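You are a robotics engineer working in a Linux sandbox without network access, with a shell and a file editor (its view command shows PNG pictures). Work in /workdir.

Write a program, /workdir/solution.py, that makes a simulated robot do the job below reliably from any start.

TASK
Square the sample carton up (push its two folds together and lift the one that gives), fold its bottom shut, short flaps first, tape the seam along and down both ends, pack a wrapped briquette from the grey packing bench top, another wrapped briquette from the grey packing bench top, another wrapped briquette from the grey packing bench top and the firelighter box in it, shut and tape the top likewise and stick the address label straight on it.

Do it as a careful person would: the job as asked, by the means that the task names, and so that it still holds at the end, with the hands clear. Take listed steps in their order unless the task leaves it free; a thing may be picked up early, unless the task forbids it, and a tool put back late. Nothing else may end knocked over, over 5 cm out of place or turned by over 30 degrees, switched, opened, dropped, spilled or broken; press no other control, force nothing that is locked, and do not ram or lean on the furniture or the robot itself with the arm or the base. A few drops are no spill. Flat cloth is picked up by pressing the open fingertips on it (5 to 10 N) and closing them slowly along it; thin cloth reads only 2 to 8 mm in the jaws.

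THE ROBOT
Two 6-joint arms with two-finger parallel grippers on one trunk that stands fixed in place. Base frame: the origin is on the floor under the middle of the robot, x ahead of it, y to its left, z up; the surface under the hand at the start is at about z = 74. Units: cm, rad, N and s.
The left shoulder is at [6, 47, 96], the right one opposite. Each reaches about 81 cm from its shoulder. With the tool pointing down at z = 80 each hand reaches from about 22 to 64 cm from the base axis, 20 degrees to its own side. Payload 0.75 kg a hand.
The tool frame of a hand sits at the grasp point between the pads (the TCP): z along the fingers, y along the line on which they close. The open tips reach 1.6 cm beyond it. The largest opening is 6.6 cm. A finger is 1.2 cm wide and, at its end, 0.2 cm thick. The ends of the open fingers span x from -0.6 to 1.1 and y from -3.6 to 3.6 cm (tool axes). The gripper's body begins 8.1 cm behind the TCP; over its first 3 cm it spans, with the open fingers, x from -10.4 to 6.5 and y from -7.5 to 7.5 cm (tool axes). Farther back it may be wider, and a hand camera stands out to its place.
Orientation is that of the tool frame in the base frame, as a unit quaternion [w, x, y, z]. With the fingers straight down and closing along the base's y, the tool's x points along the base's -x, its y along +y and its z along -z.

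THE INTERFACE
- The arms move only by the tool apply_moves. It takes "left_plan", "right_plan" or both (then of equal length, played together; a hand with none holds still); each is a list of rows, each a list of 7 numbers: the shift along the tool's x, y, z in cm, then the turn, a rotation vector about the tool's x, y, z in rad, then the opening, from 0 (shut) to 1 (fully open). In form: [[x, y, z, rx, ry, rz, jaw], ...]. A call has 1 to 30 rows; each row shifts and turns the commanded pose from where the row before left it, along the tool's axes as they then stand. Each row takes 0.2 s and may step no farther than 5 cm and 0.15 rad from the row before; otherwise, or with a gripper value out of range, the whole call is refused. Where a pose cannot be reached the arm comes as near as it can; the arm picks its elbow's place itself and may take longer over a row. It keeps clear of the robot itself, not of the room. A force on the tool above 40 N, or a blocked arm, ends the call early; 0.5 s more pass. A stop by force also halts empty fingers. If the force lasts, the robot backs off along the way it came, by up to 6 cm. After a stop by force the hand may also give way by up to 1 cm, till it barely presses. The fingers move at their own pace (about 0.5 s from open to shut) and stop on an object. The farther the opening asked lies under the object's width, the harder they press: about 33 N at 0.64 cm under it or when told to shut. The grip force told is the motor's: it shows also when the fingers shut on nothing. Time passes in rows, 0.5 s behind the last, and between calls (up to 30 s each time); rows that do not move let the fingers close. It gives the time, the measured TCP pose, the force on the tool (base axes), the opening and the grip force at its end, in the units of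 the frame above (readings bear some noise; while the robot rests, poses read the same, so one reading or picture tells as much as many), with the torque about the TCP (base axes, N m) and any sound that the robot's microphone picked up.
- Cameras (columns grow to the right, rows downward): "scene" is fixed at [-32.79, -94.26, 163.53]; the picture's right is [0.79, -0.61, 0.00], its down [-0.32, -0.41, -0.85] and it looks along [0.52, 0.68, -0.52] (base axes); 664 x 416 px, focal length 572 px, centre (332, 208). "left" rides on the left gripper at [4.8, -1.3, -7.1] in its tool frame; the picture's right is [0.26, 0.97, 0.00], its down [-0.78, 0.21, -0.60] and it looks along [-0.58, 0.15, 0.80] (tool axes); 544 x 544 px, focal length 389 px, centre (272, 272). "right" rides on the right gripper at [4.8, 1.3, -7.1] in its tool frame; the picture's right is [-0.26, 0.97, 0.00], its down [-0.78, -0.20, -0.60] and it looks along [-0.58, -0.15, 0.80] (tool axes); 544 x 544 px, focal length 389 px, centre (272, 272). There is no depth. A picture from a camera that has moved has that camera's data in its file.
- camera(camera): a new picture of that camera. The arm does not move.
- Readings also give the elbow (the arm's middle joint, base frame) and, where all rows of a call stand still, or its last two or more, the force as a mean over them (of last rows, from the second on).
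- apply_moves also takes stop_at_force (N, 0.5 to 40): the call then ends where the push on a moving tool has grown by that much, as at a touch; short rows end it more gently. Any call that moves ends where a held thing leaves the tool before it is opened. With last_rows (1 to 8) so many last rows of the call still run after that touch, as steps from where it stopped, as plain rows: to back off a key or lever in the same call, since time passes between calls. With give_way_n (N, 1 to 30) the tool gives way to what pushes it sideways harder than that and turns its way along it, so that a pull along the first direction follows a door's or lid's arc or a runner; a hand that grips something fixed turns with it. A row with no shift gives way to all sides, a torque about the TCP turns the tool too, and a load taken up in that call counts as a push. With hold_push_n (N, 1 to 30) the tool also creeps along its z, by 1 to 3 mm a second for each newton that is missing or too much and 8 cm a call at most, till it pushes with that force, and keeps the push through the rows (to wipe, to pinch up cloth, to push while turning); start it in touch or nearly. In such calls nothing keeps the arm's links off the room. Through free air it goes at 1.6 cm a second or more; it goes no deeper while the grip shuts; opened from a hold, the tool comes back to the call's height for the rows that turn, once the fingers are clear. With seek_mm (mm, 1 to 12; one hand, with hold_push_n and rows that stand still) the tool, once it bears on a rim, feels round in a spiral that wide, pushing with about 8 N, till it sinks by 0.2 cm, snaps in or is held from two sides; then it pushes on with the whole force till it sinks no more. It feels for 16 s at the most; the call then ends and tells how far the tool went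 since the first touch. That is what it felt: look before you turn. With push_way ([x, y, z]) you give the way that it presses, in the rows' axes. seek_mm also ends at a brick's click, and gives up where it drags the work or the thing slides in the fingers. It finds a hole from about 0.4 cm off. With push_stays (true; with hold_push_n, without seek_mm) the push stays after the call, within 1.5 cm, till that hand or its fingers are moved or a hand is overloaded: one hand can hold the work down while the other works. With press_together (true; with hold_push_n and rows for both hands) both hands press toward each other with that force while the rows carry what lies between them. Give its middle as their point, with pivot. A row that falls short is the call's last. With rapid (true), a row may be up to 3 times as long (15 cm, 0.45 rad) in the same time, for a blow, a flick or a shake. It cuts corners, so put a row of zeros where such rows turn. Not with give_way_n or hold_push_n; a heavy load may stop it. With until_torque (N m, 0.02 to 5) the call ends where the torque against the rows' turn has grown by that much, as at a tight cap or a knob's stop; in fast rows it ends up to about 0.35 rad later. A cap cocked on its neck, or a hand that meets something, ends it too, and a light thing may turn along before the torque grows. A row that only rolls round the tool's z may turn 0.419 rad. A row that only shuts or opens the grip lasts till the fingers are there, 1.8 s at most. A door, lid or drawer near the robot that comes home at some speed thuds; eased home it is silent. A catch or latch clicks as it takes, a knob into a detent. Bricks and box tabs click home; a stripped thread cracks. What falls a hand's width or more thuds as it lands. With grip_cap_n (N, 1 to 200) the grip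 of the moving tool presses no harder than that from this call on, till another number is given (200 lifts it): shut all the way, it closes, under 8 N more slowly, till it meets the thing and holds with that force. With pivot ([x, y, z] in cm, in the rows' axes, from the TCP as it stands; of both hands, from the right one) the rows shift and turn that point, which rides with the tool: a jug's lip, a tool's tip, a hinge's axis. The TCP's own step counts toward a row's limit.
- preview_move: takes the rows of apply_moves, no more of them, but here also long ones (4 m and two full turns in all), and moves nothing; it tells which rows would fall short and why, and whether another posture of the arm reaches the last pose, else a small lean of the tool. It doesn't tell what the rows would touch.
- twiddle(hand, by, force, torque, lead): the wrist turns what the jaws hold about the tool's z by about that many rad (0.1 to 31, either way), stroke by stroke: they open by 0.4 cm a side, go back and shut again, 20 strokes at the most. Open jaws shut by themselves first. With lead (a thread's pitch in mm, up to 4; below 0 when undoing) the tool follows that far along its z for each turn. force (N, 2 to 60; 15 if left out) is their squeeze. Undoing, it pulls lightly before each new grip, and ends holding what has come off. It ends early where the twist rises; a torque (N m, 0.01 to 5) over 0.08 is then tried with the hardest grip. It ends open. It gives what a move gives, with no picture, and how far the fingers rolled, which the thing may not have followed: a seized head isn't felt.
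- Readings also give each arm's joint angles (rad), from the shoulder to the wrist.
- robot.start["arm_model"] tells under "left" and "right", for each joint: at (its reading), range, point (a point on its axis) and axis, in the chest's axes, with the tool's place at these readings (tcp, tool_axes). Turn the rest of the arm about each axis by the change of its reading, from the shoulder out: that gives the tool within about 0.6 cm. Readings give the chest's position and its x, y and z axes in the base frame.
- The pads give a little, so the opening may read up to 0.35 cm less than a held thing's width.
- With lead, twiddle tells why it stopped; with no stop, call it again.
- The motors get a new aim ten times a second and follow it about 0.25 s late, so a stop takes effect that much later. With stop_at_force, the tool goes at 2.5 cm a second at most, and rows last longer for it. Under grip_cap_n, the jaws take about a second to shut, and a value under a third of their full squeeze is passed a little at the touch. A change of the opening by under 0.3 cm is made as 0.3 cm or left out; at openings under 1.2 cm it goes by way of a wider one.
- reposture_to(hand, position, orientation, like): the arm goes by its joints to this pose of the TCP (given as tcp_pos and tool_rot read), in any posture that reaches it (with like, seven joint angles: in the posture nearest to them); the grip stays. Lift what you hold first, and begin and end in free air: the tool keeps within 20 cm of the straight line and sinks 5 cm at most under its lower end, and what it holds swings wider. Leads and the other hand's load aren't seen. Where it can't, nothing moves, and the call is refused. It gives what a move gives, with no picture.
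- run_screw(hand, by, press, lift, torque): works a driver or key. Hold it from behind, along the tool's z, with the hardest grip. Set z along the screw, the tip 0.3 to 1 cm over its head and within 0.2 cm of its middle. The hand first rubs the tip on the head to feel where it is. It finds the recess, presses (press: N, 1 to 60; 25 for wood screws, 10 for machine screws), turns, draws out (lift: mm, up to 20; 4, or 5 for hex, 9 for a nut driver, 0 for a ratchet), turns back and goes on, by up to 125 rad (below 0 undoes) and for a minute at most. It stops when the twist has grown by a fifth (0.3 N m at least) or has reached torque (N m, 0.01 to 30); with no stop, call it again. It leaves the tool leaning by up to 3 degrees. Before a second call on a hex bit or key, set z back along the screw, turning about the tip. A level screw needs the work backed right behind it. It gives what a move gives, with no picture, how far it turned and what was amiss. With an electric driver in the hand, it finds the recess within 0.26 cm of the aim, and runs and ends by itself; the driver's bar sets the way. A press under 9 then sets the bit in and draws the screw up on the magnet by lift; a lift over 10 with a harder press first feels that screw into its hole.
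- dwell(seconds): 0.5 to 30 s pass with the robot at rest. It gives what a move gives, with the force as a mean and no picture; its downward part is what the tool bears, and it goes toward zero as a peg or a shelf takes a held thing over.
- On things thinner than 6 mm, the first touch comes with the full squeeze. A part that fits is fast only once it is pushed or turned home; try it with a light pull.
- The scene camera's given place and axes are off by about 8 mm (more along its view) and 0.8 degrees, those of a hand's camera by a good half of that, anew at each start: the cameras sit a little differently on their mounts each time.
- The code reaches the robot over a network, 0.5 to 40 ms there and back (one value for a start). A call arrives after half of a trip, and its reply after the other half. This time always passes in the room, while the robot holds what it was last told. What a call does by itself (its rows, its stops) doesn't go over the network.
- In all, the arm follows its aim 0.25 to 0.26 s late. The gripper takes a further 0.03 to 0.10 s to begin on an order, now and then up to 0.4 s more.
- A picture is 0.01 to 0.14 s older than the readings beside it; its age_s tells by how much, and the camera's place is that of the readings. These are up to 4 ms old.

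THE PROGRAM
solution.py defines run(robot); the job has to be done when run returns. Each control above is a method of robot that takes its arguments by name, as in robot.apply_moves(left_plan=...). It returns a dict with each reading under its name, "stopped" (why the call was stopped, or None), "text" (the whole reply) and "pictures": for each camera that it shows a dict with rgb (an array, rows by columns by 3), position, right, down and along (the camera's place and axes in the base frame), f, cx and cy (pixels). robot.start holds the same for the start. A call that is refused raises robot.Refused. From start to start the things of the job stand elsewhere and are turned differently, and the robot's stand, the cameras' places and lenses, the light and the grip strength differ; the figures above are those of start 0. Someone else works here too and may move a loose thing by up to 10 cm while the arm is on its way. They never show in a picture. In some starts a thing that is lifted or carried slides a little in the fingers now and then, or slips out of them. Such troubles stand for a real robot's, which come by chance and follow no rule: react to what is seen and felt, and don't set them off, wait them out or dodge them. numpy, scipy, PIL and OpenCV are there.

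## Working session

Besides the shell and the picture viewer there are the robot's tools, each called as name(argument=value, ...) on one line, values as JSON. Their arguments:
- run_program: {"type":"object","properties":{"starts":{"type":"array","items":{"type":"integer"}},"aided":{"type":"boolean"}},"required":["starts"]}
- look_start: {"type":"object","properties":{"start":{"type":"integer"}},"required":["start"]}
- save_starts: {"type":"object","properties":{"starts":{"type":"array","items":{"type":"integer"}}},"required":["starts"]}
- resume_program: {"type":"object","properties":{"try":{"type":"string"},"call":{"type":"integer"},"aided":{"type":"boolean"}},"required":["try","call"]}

Start 0 reads:
t: 0.0
left_tcp_pos: [36.05, 43.21, 105.49]
left_tool_rot: [-0.007, 0.001, 1.0, 0.0]
left_ft_force: [0.3, -0.3, -0.4]
left_wrist_torque: [0.01, 0.01, 0.0]
left_finger_gap: 6.6
left_gripper_force: 0.0
left_joint angles: [0.124, -0.176, 0.0, 1.785, 0.002, 1.546, 0.122]
left_elbow: [6.6, 46.9, 126.59]
right_tcp_pos: [40.93, -55.89, 93.88]
right_tool_rot: [-0.013, 0.001, 1.0, 0.004]
right_ft_force: [1.0, -0.5, 0.1]
right_wrist_torque: [-0.01, -0.03, 0.02]
right_finger_gap: 6.6
right_gripper_force: 0.0
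right_joint angles: [-0.25, 0.098, 0.0, 1.864, 0.002, 1.208, -0.248]
right_elbow: [14.58, -49.19, 125.29]
chest position: [0.02, 0.0, 96.0]
chest axes: [[1.0, 0.0, 0.0], [0.0, 1.0, 0.0], [0.0, 0.0, 1.0]]
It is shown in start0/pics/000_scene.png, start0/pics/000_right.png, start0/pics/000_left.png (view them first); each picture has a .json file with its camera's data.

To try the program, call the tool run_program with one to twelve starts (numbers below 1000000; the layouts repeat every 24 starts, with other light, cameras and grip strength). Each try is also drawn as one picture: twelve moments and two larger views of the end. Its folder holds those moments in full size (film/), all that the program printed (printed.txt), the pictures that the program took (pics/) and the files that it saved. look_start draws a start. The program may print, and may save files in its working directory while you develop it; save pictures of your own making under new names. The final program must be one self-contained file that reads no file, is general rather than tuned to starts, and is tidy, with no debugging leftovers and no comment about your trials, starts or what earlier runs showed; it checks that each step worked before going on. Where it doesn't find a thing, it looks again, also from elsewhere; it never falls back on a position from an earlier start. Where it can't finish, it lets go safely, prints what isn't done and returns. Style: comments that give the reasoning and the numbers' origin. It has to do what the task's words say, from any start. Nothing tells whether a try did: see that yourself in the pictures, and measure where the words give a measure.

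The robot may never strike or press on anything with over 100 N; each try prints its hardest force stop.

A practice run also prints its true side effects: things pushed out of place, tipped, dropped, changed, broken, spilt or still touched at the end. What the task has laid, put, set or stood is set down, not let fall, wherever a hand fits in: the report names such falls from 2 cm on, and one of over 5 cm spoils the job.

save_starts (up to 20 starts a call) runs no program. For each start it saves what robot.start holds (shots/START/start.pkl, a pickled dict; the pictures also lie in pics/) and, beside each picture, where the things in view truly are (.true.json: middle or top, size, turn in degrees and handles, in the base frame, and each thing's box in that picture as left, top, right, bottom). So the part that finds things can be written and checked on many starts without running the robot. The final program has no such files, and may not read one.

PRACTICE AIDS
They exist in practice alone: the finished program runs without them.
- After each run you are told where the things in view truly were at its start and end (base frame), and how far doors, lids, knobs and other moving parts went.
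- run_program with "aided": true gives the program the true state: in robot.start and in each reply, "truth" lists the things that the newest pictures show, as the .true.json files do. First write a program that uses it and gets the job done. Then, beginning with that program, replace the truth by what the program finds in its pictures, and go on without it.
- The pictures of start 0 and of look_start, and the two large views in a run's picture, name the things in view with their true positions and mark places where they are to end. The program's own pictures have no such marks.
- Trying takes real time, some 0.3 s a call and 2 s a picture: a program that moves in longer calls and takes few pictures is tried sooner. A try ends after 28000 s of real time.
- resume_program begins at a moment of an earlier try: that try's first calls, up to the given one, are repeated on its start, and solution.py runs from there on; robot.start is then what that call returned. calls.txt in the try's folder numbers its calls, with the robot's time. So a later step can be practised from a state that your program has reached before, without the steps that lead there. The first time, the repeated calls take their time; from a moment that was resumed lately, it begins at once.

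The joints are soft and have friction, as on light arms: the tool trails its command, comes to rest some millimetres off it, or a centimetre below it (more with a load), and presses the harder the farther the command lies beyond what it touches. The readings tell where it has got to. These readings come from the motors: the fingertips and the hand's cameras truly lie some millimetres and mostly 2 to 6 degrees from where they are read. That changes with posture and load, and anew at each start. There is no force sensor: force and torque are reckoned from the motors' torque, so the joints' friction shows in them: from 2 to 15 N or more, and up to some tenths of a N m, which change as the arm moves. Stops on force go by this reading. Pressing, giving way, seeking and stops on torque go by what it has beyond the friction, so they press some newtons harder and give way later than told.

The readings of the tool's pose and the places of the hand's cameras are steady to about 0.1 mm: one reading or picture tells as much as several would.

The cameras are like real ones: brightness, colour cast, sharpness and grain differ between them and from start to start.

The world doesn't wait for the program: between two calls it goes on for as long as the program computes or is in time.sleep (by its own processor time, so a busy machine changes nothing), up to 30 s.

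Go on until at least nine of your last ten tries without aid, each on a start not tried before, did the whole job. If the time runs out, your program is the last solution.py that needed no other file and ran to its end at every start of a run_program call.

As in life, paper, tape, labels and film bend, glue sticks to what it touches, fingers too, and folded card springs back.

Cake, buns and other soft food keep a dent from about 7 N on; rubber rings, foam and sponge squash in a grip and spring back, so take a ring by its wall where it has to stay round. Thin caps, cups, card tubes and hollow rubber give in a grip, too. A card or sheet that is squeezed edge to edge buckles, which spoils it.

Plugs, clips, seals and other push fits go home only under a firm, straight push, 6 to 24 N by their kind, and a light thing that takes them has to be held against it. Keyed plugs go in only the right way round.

```bash
cd /workdir; ls -laR . | head -50; cat start0/pics/*.json; nproc; free -g; python3 -V
```

```text
.:
total 16
drwxr-xr-x  4 agent agent 4096 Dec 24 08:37 .
drwxr-xr-x 22 root  root  4096 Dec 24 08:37 ..
drwxr-xr-x  2 agent agent 4096 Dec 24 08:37 pics
drwxr-xr-x  3 agent agent 4096 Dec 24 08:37 start0

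./pics:
total 8
drwxr-xr-x 2 agent agent 4096 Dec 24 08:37 .
drwxr-xr-x 4 agent agent 4096 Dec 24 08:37 ..

./start0:
total 12
drwxr-xr-x 3 agent agent 4096 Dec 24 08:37 .
drwxr-xr-x 4 agent agent 4096 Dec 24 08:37 ..
drwxr-xr-x 2 agent agent 4096 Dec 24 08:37 pics

./start0/pics:
total 1176
drwxr-xr-x 2 agent agent   4096 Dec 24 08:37 .
drwxr-xr-x 3 agent agent   4096 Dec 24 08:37 ..
-rw-r--r-- 1 agent agent    193 Jan  1  1970 000_left.json
-rw-r--r-- 1 agent agent 334974 Jan  1  1970 000_left.png
-rw-r--r-- 1 agent agent    196 Jan  1  1970 000_right.json
-rw-r--r-- 1 agent agent 377869 Jan  1  1970 000_right.png
-rw-r--r-- 1 agent agent    198 Jan  1  1970 000_scene.json
-rw-r--r-- 1 agent agent 462953 Jan  1  1970 000_scene.png
{"position": [31.32, 41.95, 112.65], "right": [-0.2547, 0.967, 0.0036], "down": [0.7838, 0.2043, 0.5864], "along": [0.5663, 0.1522, -0.81], "f": 389.3, "cx": 272.0, "cy": 272.0, "age_s": 0.041}{"position": [36.28, -54.65, 101.11], "right": [0.2576, 0.9663, 0.0013], "down": [0.791, -0.2116, 0.5741], "along": [0.555, -0.1468, -0.8189], "f": 389.3, "cx": 272.0, "cy": 272.0, "age_s": 0.054}{"position": [-32.79, -94.26, 163.53], "right": [0.7915, -0.6112, 0.0], "down": [-0.3189, -0.4129, -0.8532], "along": [0.5215, 0.6752, -0.5217], "f": 571.5, "cx": 332.0, "cy": 208.0, "age_s": 0.029}2
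               total        used        free      shared  buff/cache   available
Mem:               3           0           3           0           0           3
Swap:              0           0           0
Python 3.13.15
```

View /workdir/start0/pics/000_scene.png

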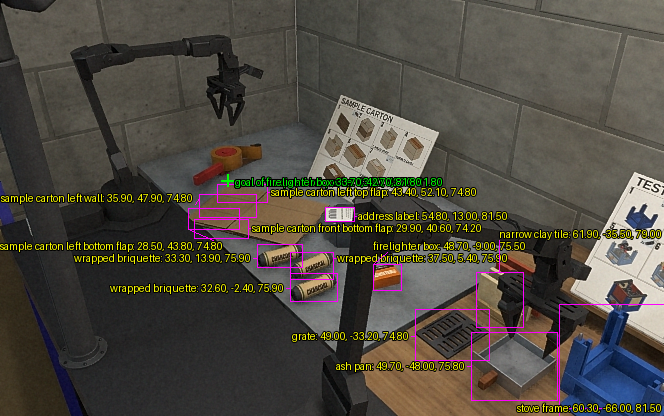

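View /workdir/start0/pics/000_right.png

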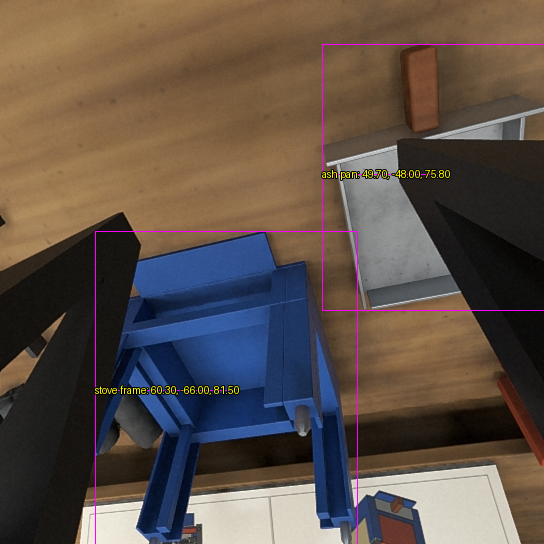

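View /workdir/start0/pics/000_left.png

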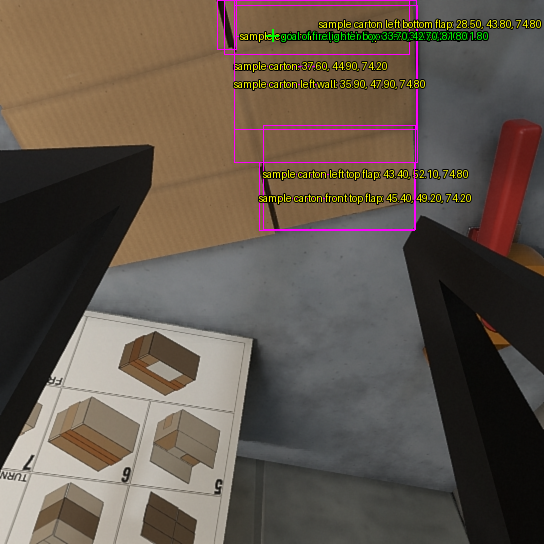

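save_starts(starts=[0,1,2,3,4,5,6,7,8,9,10,11])

```text
shots/0: start.pkl, pics/000_scene.true.json, pics/000_right.true.json, pics/000_left.true.json
shots/1: start.pkl, pics/000_scene.true.json, pics/000_right.true.json, pics/000_left.true.json
shots/2: start.pkl, pics/000_scene.true.json, pics/000_right.true.json, pics/000_left.true.json
shots/3: start.pkl, pics/000_scene.true.json, pics/000_right.true.json, pics/000_left.true.json
shots/4: start.pkl, pics/000_scene.true.json, pics/000_right.true.json, pics/000_left.true.json
shots/5: start.pkl, pics/000_scene.true.json, pics/000_right.true.json, pics/000_left.true.json
shots/6: start.pkl, pics/000_scene.true.json, pics/000_right.true.json, pics/000_left.true.json
shots/7: start.pkl, pics/000_scene.true.json, pics/000_right.true.json, pics/000_left.true.json
shots/8: start.pkl, pics/000_scene.true.json, pics/000_right.true.json, pics/000_left.true.json
shots/9: start.pkl, pics/000_scene.true.json, pics/000_right.true.json, pics/000_left.true.json
shots/10: start.pkl, pics/000_scene.true.json, pics/000_right.true.json, pics/000_left.true.json
shots/11: start.pkl, pics/000_scene.true.json, pics/000_right.true.json, pics/000_left.true.json
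```

save_starts(starts=[12,13,14,15,16,17,18,19,20,21,22,23])

```text
shots/12: start.pkl, pics/000_scene.true.json, pics/000_right.true.json, pics/000_left.true.json
shots/13: start.pkl, pics/000_scene.true.json, pics/000_right.true.json, pics/000_left.true.json
shots/14: start.pkl, pics/000_scene.true.json, pics/000_right.true.json, pics/000_left.true.json
shots/15: start.pkl, pics/000_scene.true.json, pics/000_right.true.json, pics/000_left.true.json
shots/16: start.pkl, pics/000_scene.true.json, pics/000_right.true.json, pics/000_left.true.json
shots/17: start.pkl, pics/000_scene.true.json, pics/000_right.true.json, pics/000_left.true.json
shots/18: start.pkl, pics/000_scene.true.json, pics/000_right.true.json, pics/000_left.true.json
shots/19: start.pkl, pics/000_scene.true.json, pics/000_right.true.json, pics/000_left.true.json
shots/20: start.pkl, pics/000_scene.true.json, pics/000_right.true.json, pics/000_left.true.json
shots/21: start.pkl, pics/000_scene.true.json, pics/000_right.true.json, pics/000_left.true.json
shots/22: start.pkl, pics/000_scene.true.json, pics/000_right.true.json, pics/000_left.true.json
shots/23: start.pkl, pics/000_scene.true.json, pics/000_right.true.json, pics/000_left.true.json
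```

```bash
cd /workdir; ls -R shots/0; cat shots/0/pics/000_scene.true.json; echo; cat shots/0/pics/000_left.true.json; echo; python3 -c "
import pickle
d=pickle.load(open('shots/0/start.pkl','rb'))
for k,v in d.items():
    if k=='pictures':
        for c,p in v.items(): print(c,{a:(b if a!='rgb' else b.shape) for a,b in p.items()})
    else: print(k,repr(v))
"
```

```text
shots/0:
pics
start.pkl

shots/0/pics:
000_left.json
000_left.png
000_left.true.json
000_right.json
000_right.png
000_right.true.json
000_scene.json
000_scene.png
000_scene.true.json
{"time_s": 0.0, "things": [{"name": "sample carton", "centre": [37.6, 44.9, 74.2], "size": [22.0, 10.1, 0.4], "yaw": -61.0, "tilt": 0, "foot_top_z": [74.0, 74.3]}, {"name": "wrapped briquette", "centre": [32.6, -2.4, 75.9], "size": [12.0, 3.8, 3.8], "yaw": -4.0, "tilt": 0, "foot_top_z": [74.0, 77.8], "box": [290, 273, 337, 301]}, {"name": "sample carton inside", "top": [33.7, 42.7, 81.8], "size": [20.8, 13.8], "yaw": -61.0}, {"name": "wrapped briquette", "centre": [33.3, 13.9, 75.9], "size": [12.0, 3.8, 3.8], "yaw": -12.0, "tilt": 0, "foot_top_z": [74.0, 77.8], "box": [257, 244, 302, 267]}, {"name": "wrapped briquette", "centre": [37.5, 5.4, 75.9], "size": [12.0, 3.8, 3.8], "yaw": -2.0, "tilt": 0, "foot_top_z": [74.0, 77.8], "box": [290, 252, 333, 279]}, {"name": "firelighter box", "centre": [48.7, -9.0, 75.5], "size": [9.0, 5.0, 3.0], "yaw": 163.0, "tilt": 0, "foot_top_z": [74.0, 77.0], "box": [373, 264, 401, 290]}, {"name": "address label", "centre": [54.8, 13.0, 81.5], "size": [7.6, 11.4, 0.0], "yaw": -128.0, "tilt": 0, "foot_top_z": [81.4, 81.6], "box": [325, 207, 354, 221]}, {"name": "ash pan", "centre": [49.7, -48.0, 75.8], "size": [12.4, 17.7, 3.6], "yaw": -90.0, "tilt": 0, "foot_top_z": [74.0, 77.6], "box": [471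, 332, 557, 400]}, {"name": "stove frame", "centre": [60.3, -66.0, 81.5], "size": [17.2, 19.1, 15.1], "yaw": -90.0, "tilt": 0, "foot_top_z": [74.0, 89.1], "box": [559, 304, 664, 416]}, {"name": "sample carton left wall", "centre": [35.9, 47.9, 74.8], "moves": "turns", "axis": [-0.87, -0.48, 0.0], "pivot": [39.6, 41.4, 74.9], "now": 2.0, "shut_open": [90.0, 0.0], "box": [199, 194, 256, 217]}, {"name": "grate", "centre": [49.0, -33.2, 74.8], "size": [13.7, 10.1, 1.7], "yaw": 0.0, "tilt": 0, "foot_top_z": [74.0, 75.7], "box": [415, 309, 489, 360]}, {"name": "sample carton left bottom flap", "centre": [28.5, 43.8, 74.8], "handles": [[27.1, 40.3, 74.9]], "moves": "turns", "axis": [0.48, -0.87, 0.03], "pivot": [31.8, 45.7, 74.8], "now": 0.0, "shut_open": [90.0, 0.0], "box": [188, 208, 239, 229]}, {"name": "sample carton front bottom flap", "centre": [29.9, 40.6, 74.2], "handles": [[25.5, 42.2, 74.2]], "moves": "turns", "axis": [-0.48, 0.87, 0.0], "pivot": [33.2, 42.4, 74.2], "now": 0.0, "shut_open": [90.0, 0.0], "box": [194, 219, 248, 238]}, {"name": "sample carton left top flap", "centre": [43.4, 52.1, 74.8], "handles": [[46.0, 53.5, 74.8]], "moves": "turns", "axis": [-0.48, 0.87, -0.03], "pivot": [40.0, 50.2, 74.8], "now": 0.0, "shut_open": [90.0, 0.0], "box": [217, 184, 267, 202]}, {"name": "narrow clay tile", "centre": [61.9, -35.5, 79.0], "size": [12.0, 1.2, 8.5], "yaw": -90.0, "tilt": 0, "foot_top_z": [74.8, 83.3], "box": [476, 272, 523, 327]}, {"name": "sample carton front top flap", "centre": [45.4, 49.2, 74.2], "handles": [[48.0, 50.6, 74.2]], "moves": "turns", "axis": [0.48, -0.87, 0.0], "pivot": [42.1, 47.3, 74.2], "now": 0.0, "shut_open": [90.0, 0.0]}]}
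{"time_s": 0.0, "things": [{"name": "sample carton", "centre": [37.6, 44.9, 74.2], "size": [22.0, 10.1, 0.4], "yaw": -61.0, "tilt": 0, "foot_top_z": [74.0, 74.3], "box": [234, 0, 416, 129]}, {"name": "wrapped briquette", "centre": [32.6, -2.4, 75.9], "size": [12.0, 3.8, 3.8], "yaw": -4.0, "tilt": 0, "foot_top_z": [74.0, 77.8]}, {"name": "sample carton inside", "top": [33.7, 42.7, 81.8], "size": [20.8, 13.8], "yaw": -61.0}, {"name": "wrapped briquette", "centre": [33.3, 13.9, 75.9], "size": [12.0, 3.8, 3.8], "yaw": -12.0, "tilt": 0, "foot_top_z": [74.0, 77.8]}, {"name": "wrapped briquette", "centre": [37.5, 5.4, 75.9], "size": [12.0, 3.8, 3.8], "yaw": -2.0, "tilt": 0, "foot_top_z": [74.0, 77.8]}, {"name": "firelighter box", "centre": [48.7, -9.0, 75.5], "size": [9.0, 5.0, 3.0], "yaw": 163.0, "tilt": 0, "foot_top_z": [74.0, 77.0]}, {"name": "address label", "centre": [54.8, 13.0, 81.5], "size": [7.6, 11.4, 0.0], "yaw": -128.0, "tilt": 0, "foot_top_z": [81.4, 81.6]}, {"name": "ash pan", "centre": [49.7, -48.0, 75.8], "size": [12.4, 17.7, 3.6], "yaw": -90.0, "tilt": 0, "foot_top_z": [74.0, 77.6]}, {"name": "stove frame", "centre": [60.3, -66.0, 81.5], "size": [17.2, 19.1, 15.1], "yaw": -90.0, "tilt": 0, "foot_top_z": [74.0, 89.1]}, {"name": "sample carton left wall", "centre": [35.9, 47.9, 74.8], "moves": "turns", "axis": [-0.87, -0.48, 0.0], "pivot": [39.6, 41.4, 74.9], "now": 2.0, "shut_open": [90.0, 0.0], "box": [234, 5, 417, 162]}, {"name": "grate", "centre": [49.0, -33.2, 74.8], "size": [13.7, 10.1, 1.7], "yaw": 0.0, "tilt": 0, "foot_top_z": [74.0, 75.7]}, {"name": "sample carton left bottom flap", "centre": [28.5, 43.8, 74.8], "handles": [[27.1, 40.3, 74.9]], "moves": "turns", "axis": [0.48, -0.87, 0.03], "pivot": [31.8, 45.7, 74.8], "now": 0.0, "shut_open": [90.0, 0.0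], "box": [224, 0, 409, 54]}, {"name": "sample carton front bottom flap", "centre": [29.9, 40.6, 74.2], "handles": [[25.5, 42.2, 74.2]], "moves": "turns", "axis": [-0.48, 0.87, 0.0], "pivot": [33.2, 42.4, 74.2], "now": 0.0, "shut_open": [90.0, 0.0], "box": [217, 0, 236, 49]}, {"name": "sample carton left top flap", "centre": [43.4, 52.1, 74.8], "handles": [[46.0, 53.5, 74.8]], "moves": "turns", "axis": [-0.48, 0.87, -0.03], "pivot": [40.0, 50.2, 74.8], "now": 0.0, "shut_open": [90.0, 0.0], "box": [263, 125, 415, 229]}, {"name": "narrow clay tile", "centre": [61.9, -35.5, 79.0], "size": [12.0, 1.2, 8.5], "yaw": -90.0, "tilt": 0, "foot_top_z": [74.8, 83.3]}, {"name": "sample carton front top flap", "centre": [45.4, 49.2, 74.2], "handles": [[48.0, 50.6, 74.2]], "moves": "turns", "axis": [0.48, -0.87, 0.0], "pivot": [42.1, 47.3, 74.2], "now": 0.0, "shut_open": [90.0, 0.0], "box": [259, 162, 414, 230]}]}
stopped None
text 't: 0.0\nleft_tcp_pos: [36.05, 43.21, 105.49]\nleft_tool_rot: [-0.007, 0.001, 1.0, 0.0]\nleft_ft_force: [0.3, -0.3, -0.4]\nleft_wrist_torque: [0.01, 0.01, 0.0]\nleft_finger_gap: 6.6\nleft_gripper_force: 0.0\nleft_joint angles: [0.124, -0.176, 0.0, 1.785, 0.002, 1.546, 0.122]\nleft_elbow: [6.6, 46.9, 126.59]\nright_tcp_pos: [40.93, -55.89, 93.88]\nright_tool_rot: [-0.013, 0.001, 1.0, 0.004]\nright_ft_force: [1.0, -0.5, 0.1]\nright_wrist_torque: [-0.01, -0.03, 0.02]\nright_finger_gap: 6.6\nright_gripper_force: 0.0\nright_joint angles: [-0.25, 0.098, 0.0, 1.864, 0.002, 1.208, -0.248]\nright_elbow: [14.58, -49.19, 125.29]\nchest position: [0.02, 0.0, 96.0]\nchest axes: [[1.0, 0.0, 0.0], [0.0, 1.0, 0.0], [0.0, 0.0, 1.0]]'
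t 0.0
left_tcp_pos [36.05, 43.21, 105.49]
left_tool_rot [-0.007, 0.001, 1.0, 0.0]
left_ft_force [0.3, -0.3, -0.4]
left_wrist_torque [0.01, 0.01, 0.0]
left_finger_gap 6.6
left_gripper_force 0.0
left_joint angles [0.124, -0.176, 0.0, 1.785, 0.002, 1.546, 0.122]
left_elbow [6.6, 46.9, 126.59]
right_tcp_pos [40.93, -55.89, 93.88]
right_tool_rot [-0.013, 0.001, 1.0, 0.004]
right_ft_force [1.0, -0.5, 0.1]
right_wrist_torque [-0.01, -0.03, 0.02]
right_finger_gap 6.6
right_gripper_force 0.0
right_joint angles [-0.25, 0.098, 0.0, 1.864, 0.002, 1.208, -0.248]
right_elbow [14.58, -49.19, 125.29]
chest position [0.02, 0.0, 96.0]
chest axes [[1.0, 0.0, 0.0], [0.0, 1.0, 0.0], [0.0, 0.0, 1.0]]
scene {'position': array([-32.79, -94.26, 163.53]), 'right': array([ 0.7915, -0.6112,  0.    ]), 'down': array([-0.3189, -0.4129, -0.8532]), 'along': array([ 0.5215,  0.6752, -0.5217]), 'f': 571.5, 'cx': 332.0, 'cy': 208.0, 'age_s': 0.029, 'rgb': (416, 664, 3)}
right {'position': array([ 36.28, -54.65, 101.11]), 'right': array([0.2576, 0.9663, 0.0013]), 'down': array([ 0.791 , -0.2116,  0.5741]), 'along': array([ 0.555 , -0.1468, -0.8189]), 'f': 389.3, 'cx': 272.0, 'cy': 272.0, 'age_s': 0.054, 'rgb': (544, 544, 3)}
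left {'position': array([ 31.32,  41.95, 112.65]), 'right': array([-0.2547,  0.967 ,  0.0036]), 'down': array([0.7838, 0.2043, 0.5864]), 'along': array([ 0.5663,  0.1522, -0.81  ]), 'f': 389.3, 'cx': 272.0, 'cy': 272.0, 'age_s': 0.041, 'rgb': (544, 544, 3)}
arm_model {'left': {'at': [0.12479, -0.17645, 0.0, 1.78477, 0.00157, 1.54723, 0.1227], 'range': [[-3.05433, 3.05433], [-1.81514, 1.22173], [0.0, 0.0], [0.03491, 3.10669], [-3.05433, 3.05433], [-1.8326, 2.19911], [-3.05433, 3.05433]], 'point': [[6.0, 47.0, -4.8], [6.0, 47.0, 0.0], [6.0, 47.0, 0.0], [6.59, 46.93, 30.58], [26.42, 44.44, 29.83], [36.34, 43.2, 29.45], [36.19, 43.2, 18.98]], 'axis': [[0.0, 0.0, -1.0], [0.1244, 0.9922, 0.0], [0.0, 0.0, 0.0], [0.1244, 0.9922, 0.0], [-0.9915, 0.1243, 0.0376], [0.1244, 0.9922, -0.0015], [0.0141, -0.0002, 0.9999]], 'slides': [False, False, False, False, False, False, False], 'tcp': [36.06, 43.2, 9.48], 'tool_axes': [[-0.9999, 0.0012, 0.0133], [0.0012, 1.0, 0.0002], [-0.0133, 0.0002, -0.9999]]}, 'right': {'at': [-0.24906, 0.09861, 0.0, 1.86331, 0.00087, 1.20864, -0.24853], 'range': [[-3.05433, 3.05433], [-1.81514, 1.22173], [0.0, 0.0], [0.03491, 3.10669], [-3.05433, 3.05433], [-1.8326, 2.19911], [-3.05433, 3.05433]], 'point': [[6.0, -47.0, -4.81], [6.0, -47.0, 0.0], [6.0, -47.0, 0.0], [14.6, -49.19, 29.27], [32.52, -53.75, 21.65], [41.48, -56.03, 17.83], [41.19, -55.94, 7.36]], 'axis': [[0.0, 0.0, 1.0], [0.2465, 0.9691, 0.0], [0.0, 0.0, 0.0], [0.2465, 0.9691, 0.0], [0.896, -0.2279, -0.3811], [0.2468, 0.9691, 0.0008], [-0.0277, 0.0079, -0.9996]], 'slides': [False, False, False, False, False, False, False], 'tcp': [40.94, -55.87, -2.13], 'tool_axes': [[-0.9996, 0.0015, 0.0269], [0.0017, 1.0, 0.0079], [-0.0269, 0.0079, -0.9996]]}}
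```

```bash
cd /workdir; mkdir -p tmp; cat > mont.py <<'E'
import sys
from PIL import Image, ImageDraw
def mont(files,cols,scale,out,crop=None):
    ims=[Image.open(f).convert('RGB') for f in files]
    if crop: ims=[i.crop(crop) for i in ims]
    ims=[i.resize((int(i.width*scale),int(i.height*scale)),Image.LANCZOS) for i in ims]
    w=max(i.width for i in ims);h=max(i.height for i in ims)
    rows=(len(ims)+cols-1)//cols
    M=Image.new('RGB',(w*cols,h*rows))
    for k,i in enumerate(ims):
        M.paste(i,((k%cols)*w,(k//cols)*h))
        ImageDraw.Draw(M).text(((k%cols)*w+3,(k//cols)*h+3),files[k][-32:],fill=(0,255,0))
    M.save(out)
if __name__=='__main__':
    out=sys.argv[1];cols=int(sys.argv[2]);scale=float(sys.argv[3]);a=sys.argv[4:]
    crop=None
    if a[0].startswith('c='): crop=tuple(map(int,a[0][2:].split(',')));a=a[1:]
    mont(a,cols,scale,out,crop)
E
python3 mont.py tmp/a.png 1 4 c=130,70,470,330 shots/0/pics/000_scene.png
python3 mont.py tmp/b.png 4 1 c=60,20,520,350 $(for i in $(seq 0 11); do echo shots/$i/pics/000_scene.png; done)
python3 - <<'E'
import json,pickle
for i in range(24):
    T=json.load(open(f'shots/{i}/pics/000_scene.true.json'))['things']
    d=pickle.load(open(f'shots/{i}/start.pkl','rb'))
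    print(i,d['left_tcp_pos'],d['right_tcp_pos'],d['pictures']['scene']['position'],d['pictures']['scene']['f'])
    print('   ',[(t['name'].split()[-1][:5],*t['centre'],t['yaw']) for t in T if t['name'] in('sample carton','wrapped briquette','firelighter box','address label') or 'tape' in t['name']])
names=set()
for i in range(24):
  for c in ('scene','left','right'):
    for t in json.load(open(f'shots/{i}/pics/000_{c}.true.json'))['things']: names.add((t['name'],tuple(t.get('size',[]))))
print(sorted(names))
E
```

```text
0 [36.05, 43.21, 105.49] [40.93, -55.89, 93.88] [-32.79 -94.26 163.53] 571.5
    [('carto', 37.6, 44.9, 74.2, -61.0), ('briqu', 32.6, -2.4, 75.9, -4.0), ('briqu', 33.3, 13.9, 75.9, -12.0), ('briqu', 37.5, 5.4, 75.9, -2.0), ('box', 48.7, -9.0, 75.5, 163.0), ('label', 54.8, 13.0, 81.5, -128.0)]
1 [31.53, 16.03, 103.29] [33.78, -9.88, 97.56] [ -2.81 -34.82 163.15] 463.6
    [('briqu', 33.4, -3.9, 75.9, 9.0), ('briqu', 26.4, -24.0, 75.9, -24.0), ('briqu', 28.3, -13.4, 75.9, 15.0), ('box', 46.8, -29.1, 75.5, -163.0), ('label', 46.7, -6.7, 81.5, -77.0)]
2 [39.36, 13.43, 96.81] [36.85, -19.56, 101.42] [ 10.02 -42.58 161.65] 441.6
    [('briqu', 34.4, -30.0, 75.9, -69.0), ('briqu', 27.1, -6.3, 75.9, -9.0), ('briqu', 29.2, -13.7, 75.9, 6.0), ('box', 48.7, -27.7, 75.5, -171.0), ('label', 44.1, -13.2, 81.5, -82.0)]
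3 [31.82, 15.32, 102.79] [33.78, -9.97, 100.69] [  8.36  58.8  161.77] 488.0
    [('carto', 38.9, 30.5, 74.2, -78.0), ('briqu', 29.9, -13.8, 75.9, -15.0), ('briqu', 27.6, -25.0, 75.9, -136.0), ('briqu', 26.5, -3.2, 75.9, -23.0), ('box', 40.0, -24.5, 75.5, -141.0), ('label', 47.0, -10.4, 81.5, -53.0)]
4 [33.5, 11.07, 100.33] [36.8, -19.62, 97.58] [-14.73 -65.94 185.87] 571.5
    [('briqu', 30.6, -28.8, 75.9, -1.0), ('briqu', 30.7, -13.9, 75.9, -124.0), ('briqu', 28.6, -36.3, 75.9, 19.0), ('box', 53.0, -23.4, 75.5, -9.0), ('label', 44.7, -10.5, 81.5, -96.0)]
5 [41.8, 22.14, 97.15] [38.29, -16.36, 98.58] [-14.46 -62.62 188.78] 571.5
    [('briqu', 40.6, -33.5, 75.9, -116.0), ('briqu', 30.6, -17.7, 75.9, -5.0), ('briqu', 26.8, -2.2, 75.9, 12.0), ('box', 43.0, -22.2, 75.5, 2.0), ('label', 45.1, -7.6, 81.5, -107.0)]
6 [33.66, 10.62, 100.68] [31.16, -16.65, 107.61] [-15.36 -94.83 160.37] 571.5
    [('briqu', 26.7, -7.5, 75.9, -23.0), ('briqu', 34.6, -29.3, 75.9, 175.0), ('briqu', 26.5, -17.8, 75.9, 23.0), ('box', 37.7, -38.4, 75.5, 110.0), ('label', 46.8, -18.2, 81.5, -103.0)]
7 [33.18, 30.1, 100.79] [35.16, -2.98, 100.01] [-11.62  71.47 184.24] 571.5
    [('carto', 52.0, 40.1, 74.2, -73.0), ('briqu', 33.7, 16.0, 75.9, -38.0), ('briqu', 34.0, 6.7, 75.9, 5.0), ('briqu', 41.8, -4.4, 75.9, -4.0), ('box', 40.1, -15.7, 75.5, 70.0), ('label', 55.2, 7.3, 81.5, -76.0)]
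8 [30.59, 17.74, 107.42] [32.5, -13.68, 98.83] [-13.31 -75.87 179.38] 571.5
    [('briqu', 27.1, -3.6, 75.9, -11.0), ('briqu', 32.7, -31.5, 75.9, -8.0), ('briqu', 30.0, -14.3, 75.9, 30.0), ('box', 38.2, -23.3, 75.5, 3.0), ('label', 42.7, -9.0, 81.5, -108.0)]
9 [34.59, 23.43, 105.72] [28.89, -0.78, 107.29] [  4.83  15.93 186.22] 476.8
    [('briqu', 28.2, -12.6, 75.9, 0.0), ('briqu', 28.1, -23.2, 75.9, 48.0), ('briqu', 34.5, 1.2, 75.9, -118.0), ('box', 53.9, -10.3, 75.5, 106.0), ('label', 45.7, 3.7, 81.5, -70.0)]
10 [33.23, 11.95, 104.82] [31.63, -15.56, 103.34] [  8.89 -12.7  176.01] 401.1
    [('briqu', 27.0, -18.9, 75.9, 2.0), ('briqu', 36.7, -29.3, 75.9, 75.0), ('briqu', 27.0, -11.5, 75.9, 0.0), ('box', 49.4, -29.5, 75.5, -29.0), ('label', 44.5, -14.5, 81.5, -90.0)]
11 [42.96, 35.08, 99.28] [28.22, -5.8, 102.93] [  4.46 -39.8  160.62] 538.8
    [('briqu', 27.0, -1.5, 75.9, 0.0), ('briqu', 27.0, -8.9, 75.9, 2.0), ('briqu', 44.6, -26.2, 75.9, 3.0), ('box', 51.6, -16.1, 75.5, -2.0), ('label', 44.5, -4.5, 81.5, -90.0), ('gun', 35.9, 56.9, 76.9, 10.0)]
12 [30.76, 17.46, 106.84] [33.08, -12.19, 98.7] [-22.27 -85.81 211.87] 571.5
    [('briqu', 28.6, -13.0, 75.9, -8.0), ('briqu', 25.6, -3.2, 75.9, 18.0), ('briqu', 29.3, -25.1, 75.9, -16.0), ('box', 49.8, -21.2, 75.5, -63.0), ('label', 42.5, -7.9, 81.5, -74.0)]
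13 [35.23, 22.46, 103.38] [32.82, -12.98, 101.35] [ -3.18 -34.47 161.59] 439.3
    [('briqu', 27.0, -21.3, 75.9, 4.0), ('briqu', 27.0, -6.5, 75.9, 0.0), ('briqu', 27.0, -13.9, 75.9, 2.0), ('box', 40.5, -23.5, 75.5, -35.0), ('label', 44.5, -9.5, 81.5, -90.0)]
14 [37.8, 17.67, 99.31] [27.37, -9.06, 106.89] [ -7.08   8.92 209.04] 571.5
    [('briqu', 27.0, -6.5, 75.9, 0.0), ('briqu', 27.0, -13.9, 75.9, 2.0), ('briqu', 27.0, -21.3, 75.9, 4.0), ('box', 48.0, -29.2, 75.5, -64.0), ('label', 44.5, -9.5, 81.5, -90.0)]
15 [40.81, 33.79, 100.96] [28.76, -1.5, 100.8] [ 11.68  27.09 175.89] 464.8
    [('briqu', 36.4, -0.7, 75.9, 89.0), ('briqu', 27.0, -3.9, 75.9, 2.0), ('briqu', 33.4, -11.8, 75.9, 172.0), ('box', 47.0, -18.7, 75.5, 122.0), ('label', 44.5, 0.5, 81.5, -90.0)]
16 [41.22, 27.33, 96.95] [34.61, -6.36, 98.61] [ -2.93 -34.09 160.96] 434.9
    [('briqu', 28.4, -19.0, 75.9, 4.0), ('briqu', 30.9, -7.6, 75.9, 29.0), ('briqu', 27.3, 0.9, 75.9, 0.0), ('box', 50.9, -24.2, 75.5, -6.0), ('label', 48.4, -1.9, 81.5, -75.0)]
17 [32.21, 14.48, 103.59] [34.37, -7.71, 98.08] [  7.42 -45.77 162.1 ] 496.0
    [('briqu', 29.1, -17.4, 75.9, -23.0), ('briqu', 31.8, -3.8, 75.9, 6.0), ('briqu', 43.1, -18.9, 75.9, 153.0), ('box', 44.4, -31.7, 75.5, -60.0), ('label', 45.1, -5.7, 81.5, -94.0)]
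18 [37.53, 18.3, 101.37] [32.78, -13.0, 105.46] [ -28.47 -101.02  201.29] 571.5
    [('briqu', 27.0, -18.9, 75.9, 2.0), ('briqu', 27.0, -26.3, 75.9, 4.0), ('briqu', 27.0, -11.5, 75.9, 0.0), ('box', 46.0, -27.4, 75.5, 174.0), ('label', 44.5, -14.5, 81.5, -90.0)]
19 [31.38, 16.36, 104.58] [32.99, -12.53, 104.02] [ 14.51  55.36 153.77] 441.1
    [('briqu', 27.8, -6.9, 75.9, 3.0), ('briqu', 25.9, -18.3, 75.9, -12.0), ('briqu', 38.5, -25.7, 75.9, 114.0), ('box', 52.7, -22.6, 75.5, 28.0), ('label', 45.6, -9.7, 81.5, -72.0)]
20 [37.31, 18.62, 98.69] [27.5, -8.62, 105.45] [  3.49 -19.28 178.1 ] 407.4
    [('briqu', 27.4, -4.6, 75.9, -161.0), ('briqu', 33.8, -13.6, 75.9, -13.0), ('briqu', 25.7, -22.3, 75.9, -3.0), ('box', 49.6, -27.9, 75.5, 41.0), ('label', 47.4, -10.4, 81.5, -84.0)]
21 [37.32, 47.06, 104.64] [28.52, 3.75, 94.67] [  4.87 -19.21 163.84] 393.7
    [('briqu', 34.2, 14.8, 75.9, 20.0), ('briqu', 39.9, 5.9, 75.9, -11.0), ('briqu', 40.5, -14.0, 75.9, -13.0), ('box', 48.7, -3.4, 75.5, -15.0), ('label', 57.1, 12.7, 81.5, -100.0)]
22 [36.02, 31.29, 107.5] [28.78, 1.21, 99.91] [  7.15 -35.29 162.86] 469.1
    [('briqu', 27.0, 3.5, 75.9, 0.0), ('briqu', 27.0, -3.9, 75.9, 2.0), ('briqu', 27.0, -11.3, 75.9, 4.0), ('box', 38.6, -18.4, 75.5, -83.0), ('label', 44.5, 0.5, 81.5, -90.0)]
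23 [46.36, 32.4, 99.09] [34.76, -5.62, 98.66] [ 16.32 -17.75 173.94] 404.3
    [('briqu', 31.9, -9.2, 75.9, -177.0), ('briqu', 27.0, -16.3, 75.9, 4.0), ('briqu', 27.0, -1.5, 75.9, 0.0), ('box', 44.0, -23.6, 75.5, 160.0), ('label', 44.5, -4.5, 81.5, -90.0)]
[('address label', (7.6, 11.4, 0.0)), ('ash pan', (12.4, 17.7, 3.6)), ('carton leaflet', (42.0, 19.3, 26.5)), ('firelighter box', (9.0, 5.0, 3.0)), ('grate', (13.7, 10.1, 1.7)), ('label feeder', (12.0, 11.8, 7.5)), ('narrow clay tile', (12.0, 1.2, 8.5)), ('red tape gun', (30.7, 12.5, 5.8)), ('sample carton', (22.0, 10.1, 0.4)), ('sample carton back bottom flap', ()), ('sample carton back top flap', ()), ('sample carton back wall', ()), ('sample carton front bottom flap', ()), ('sample carton front top flap', ()), ('sample carton inside', (20.8, 13.8)), ('sample carton left bottom flap', ()), ('sample carton left top flap', ()), ('sample carton left wall', ()), ('sample carton right bottom flap', ()), ('sample carton right top flap', ()), ('sample carton right wall', ()), ('stove frame', (17.2, 19.1, 15.1)), ('wrapped briquette', (12.0, 3.8, 3.8))]
```

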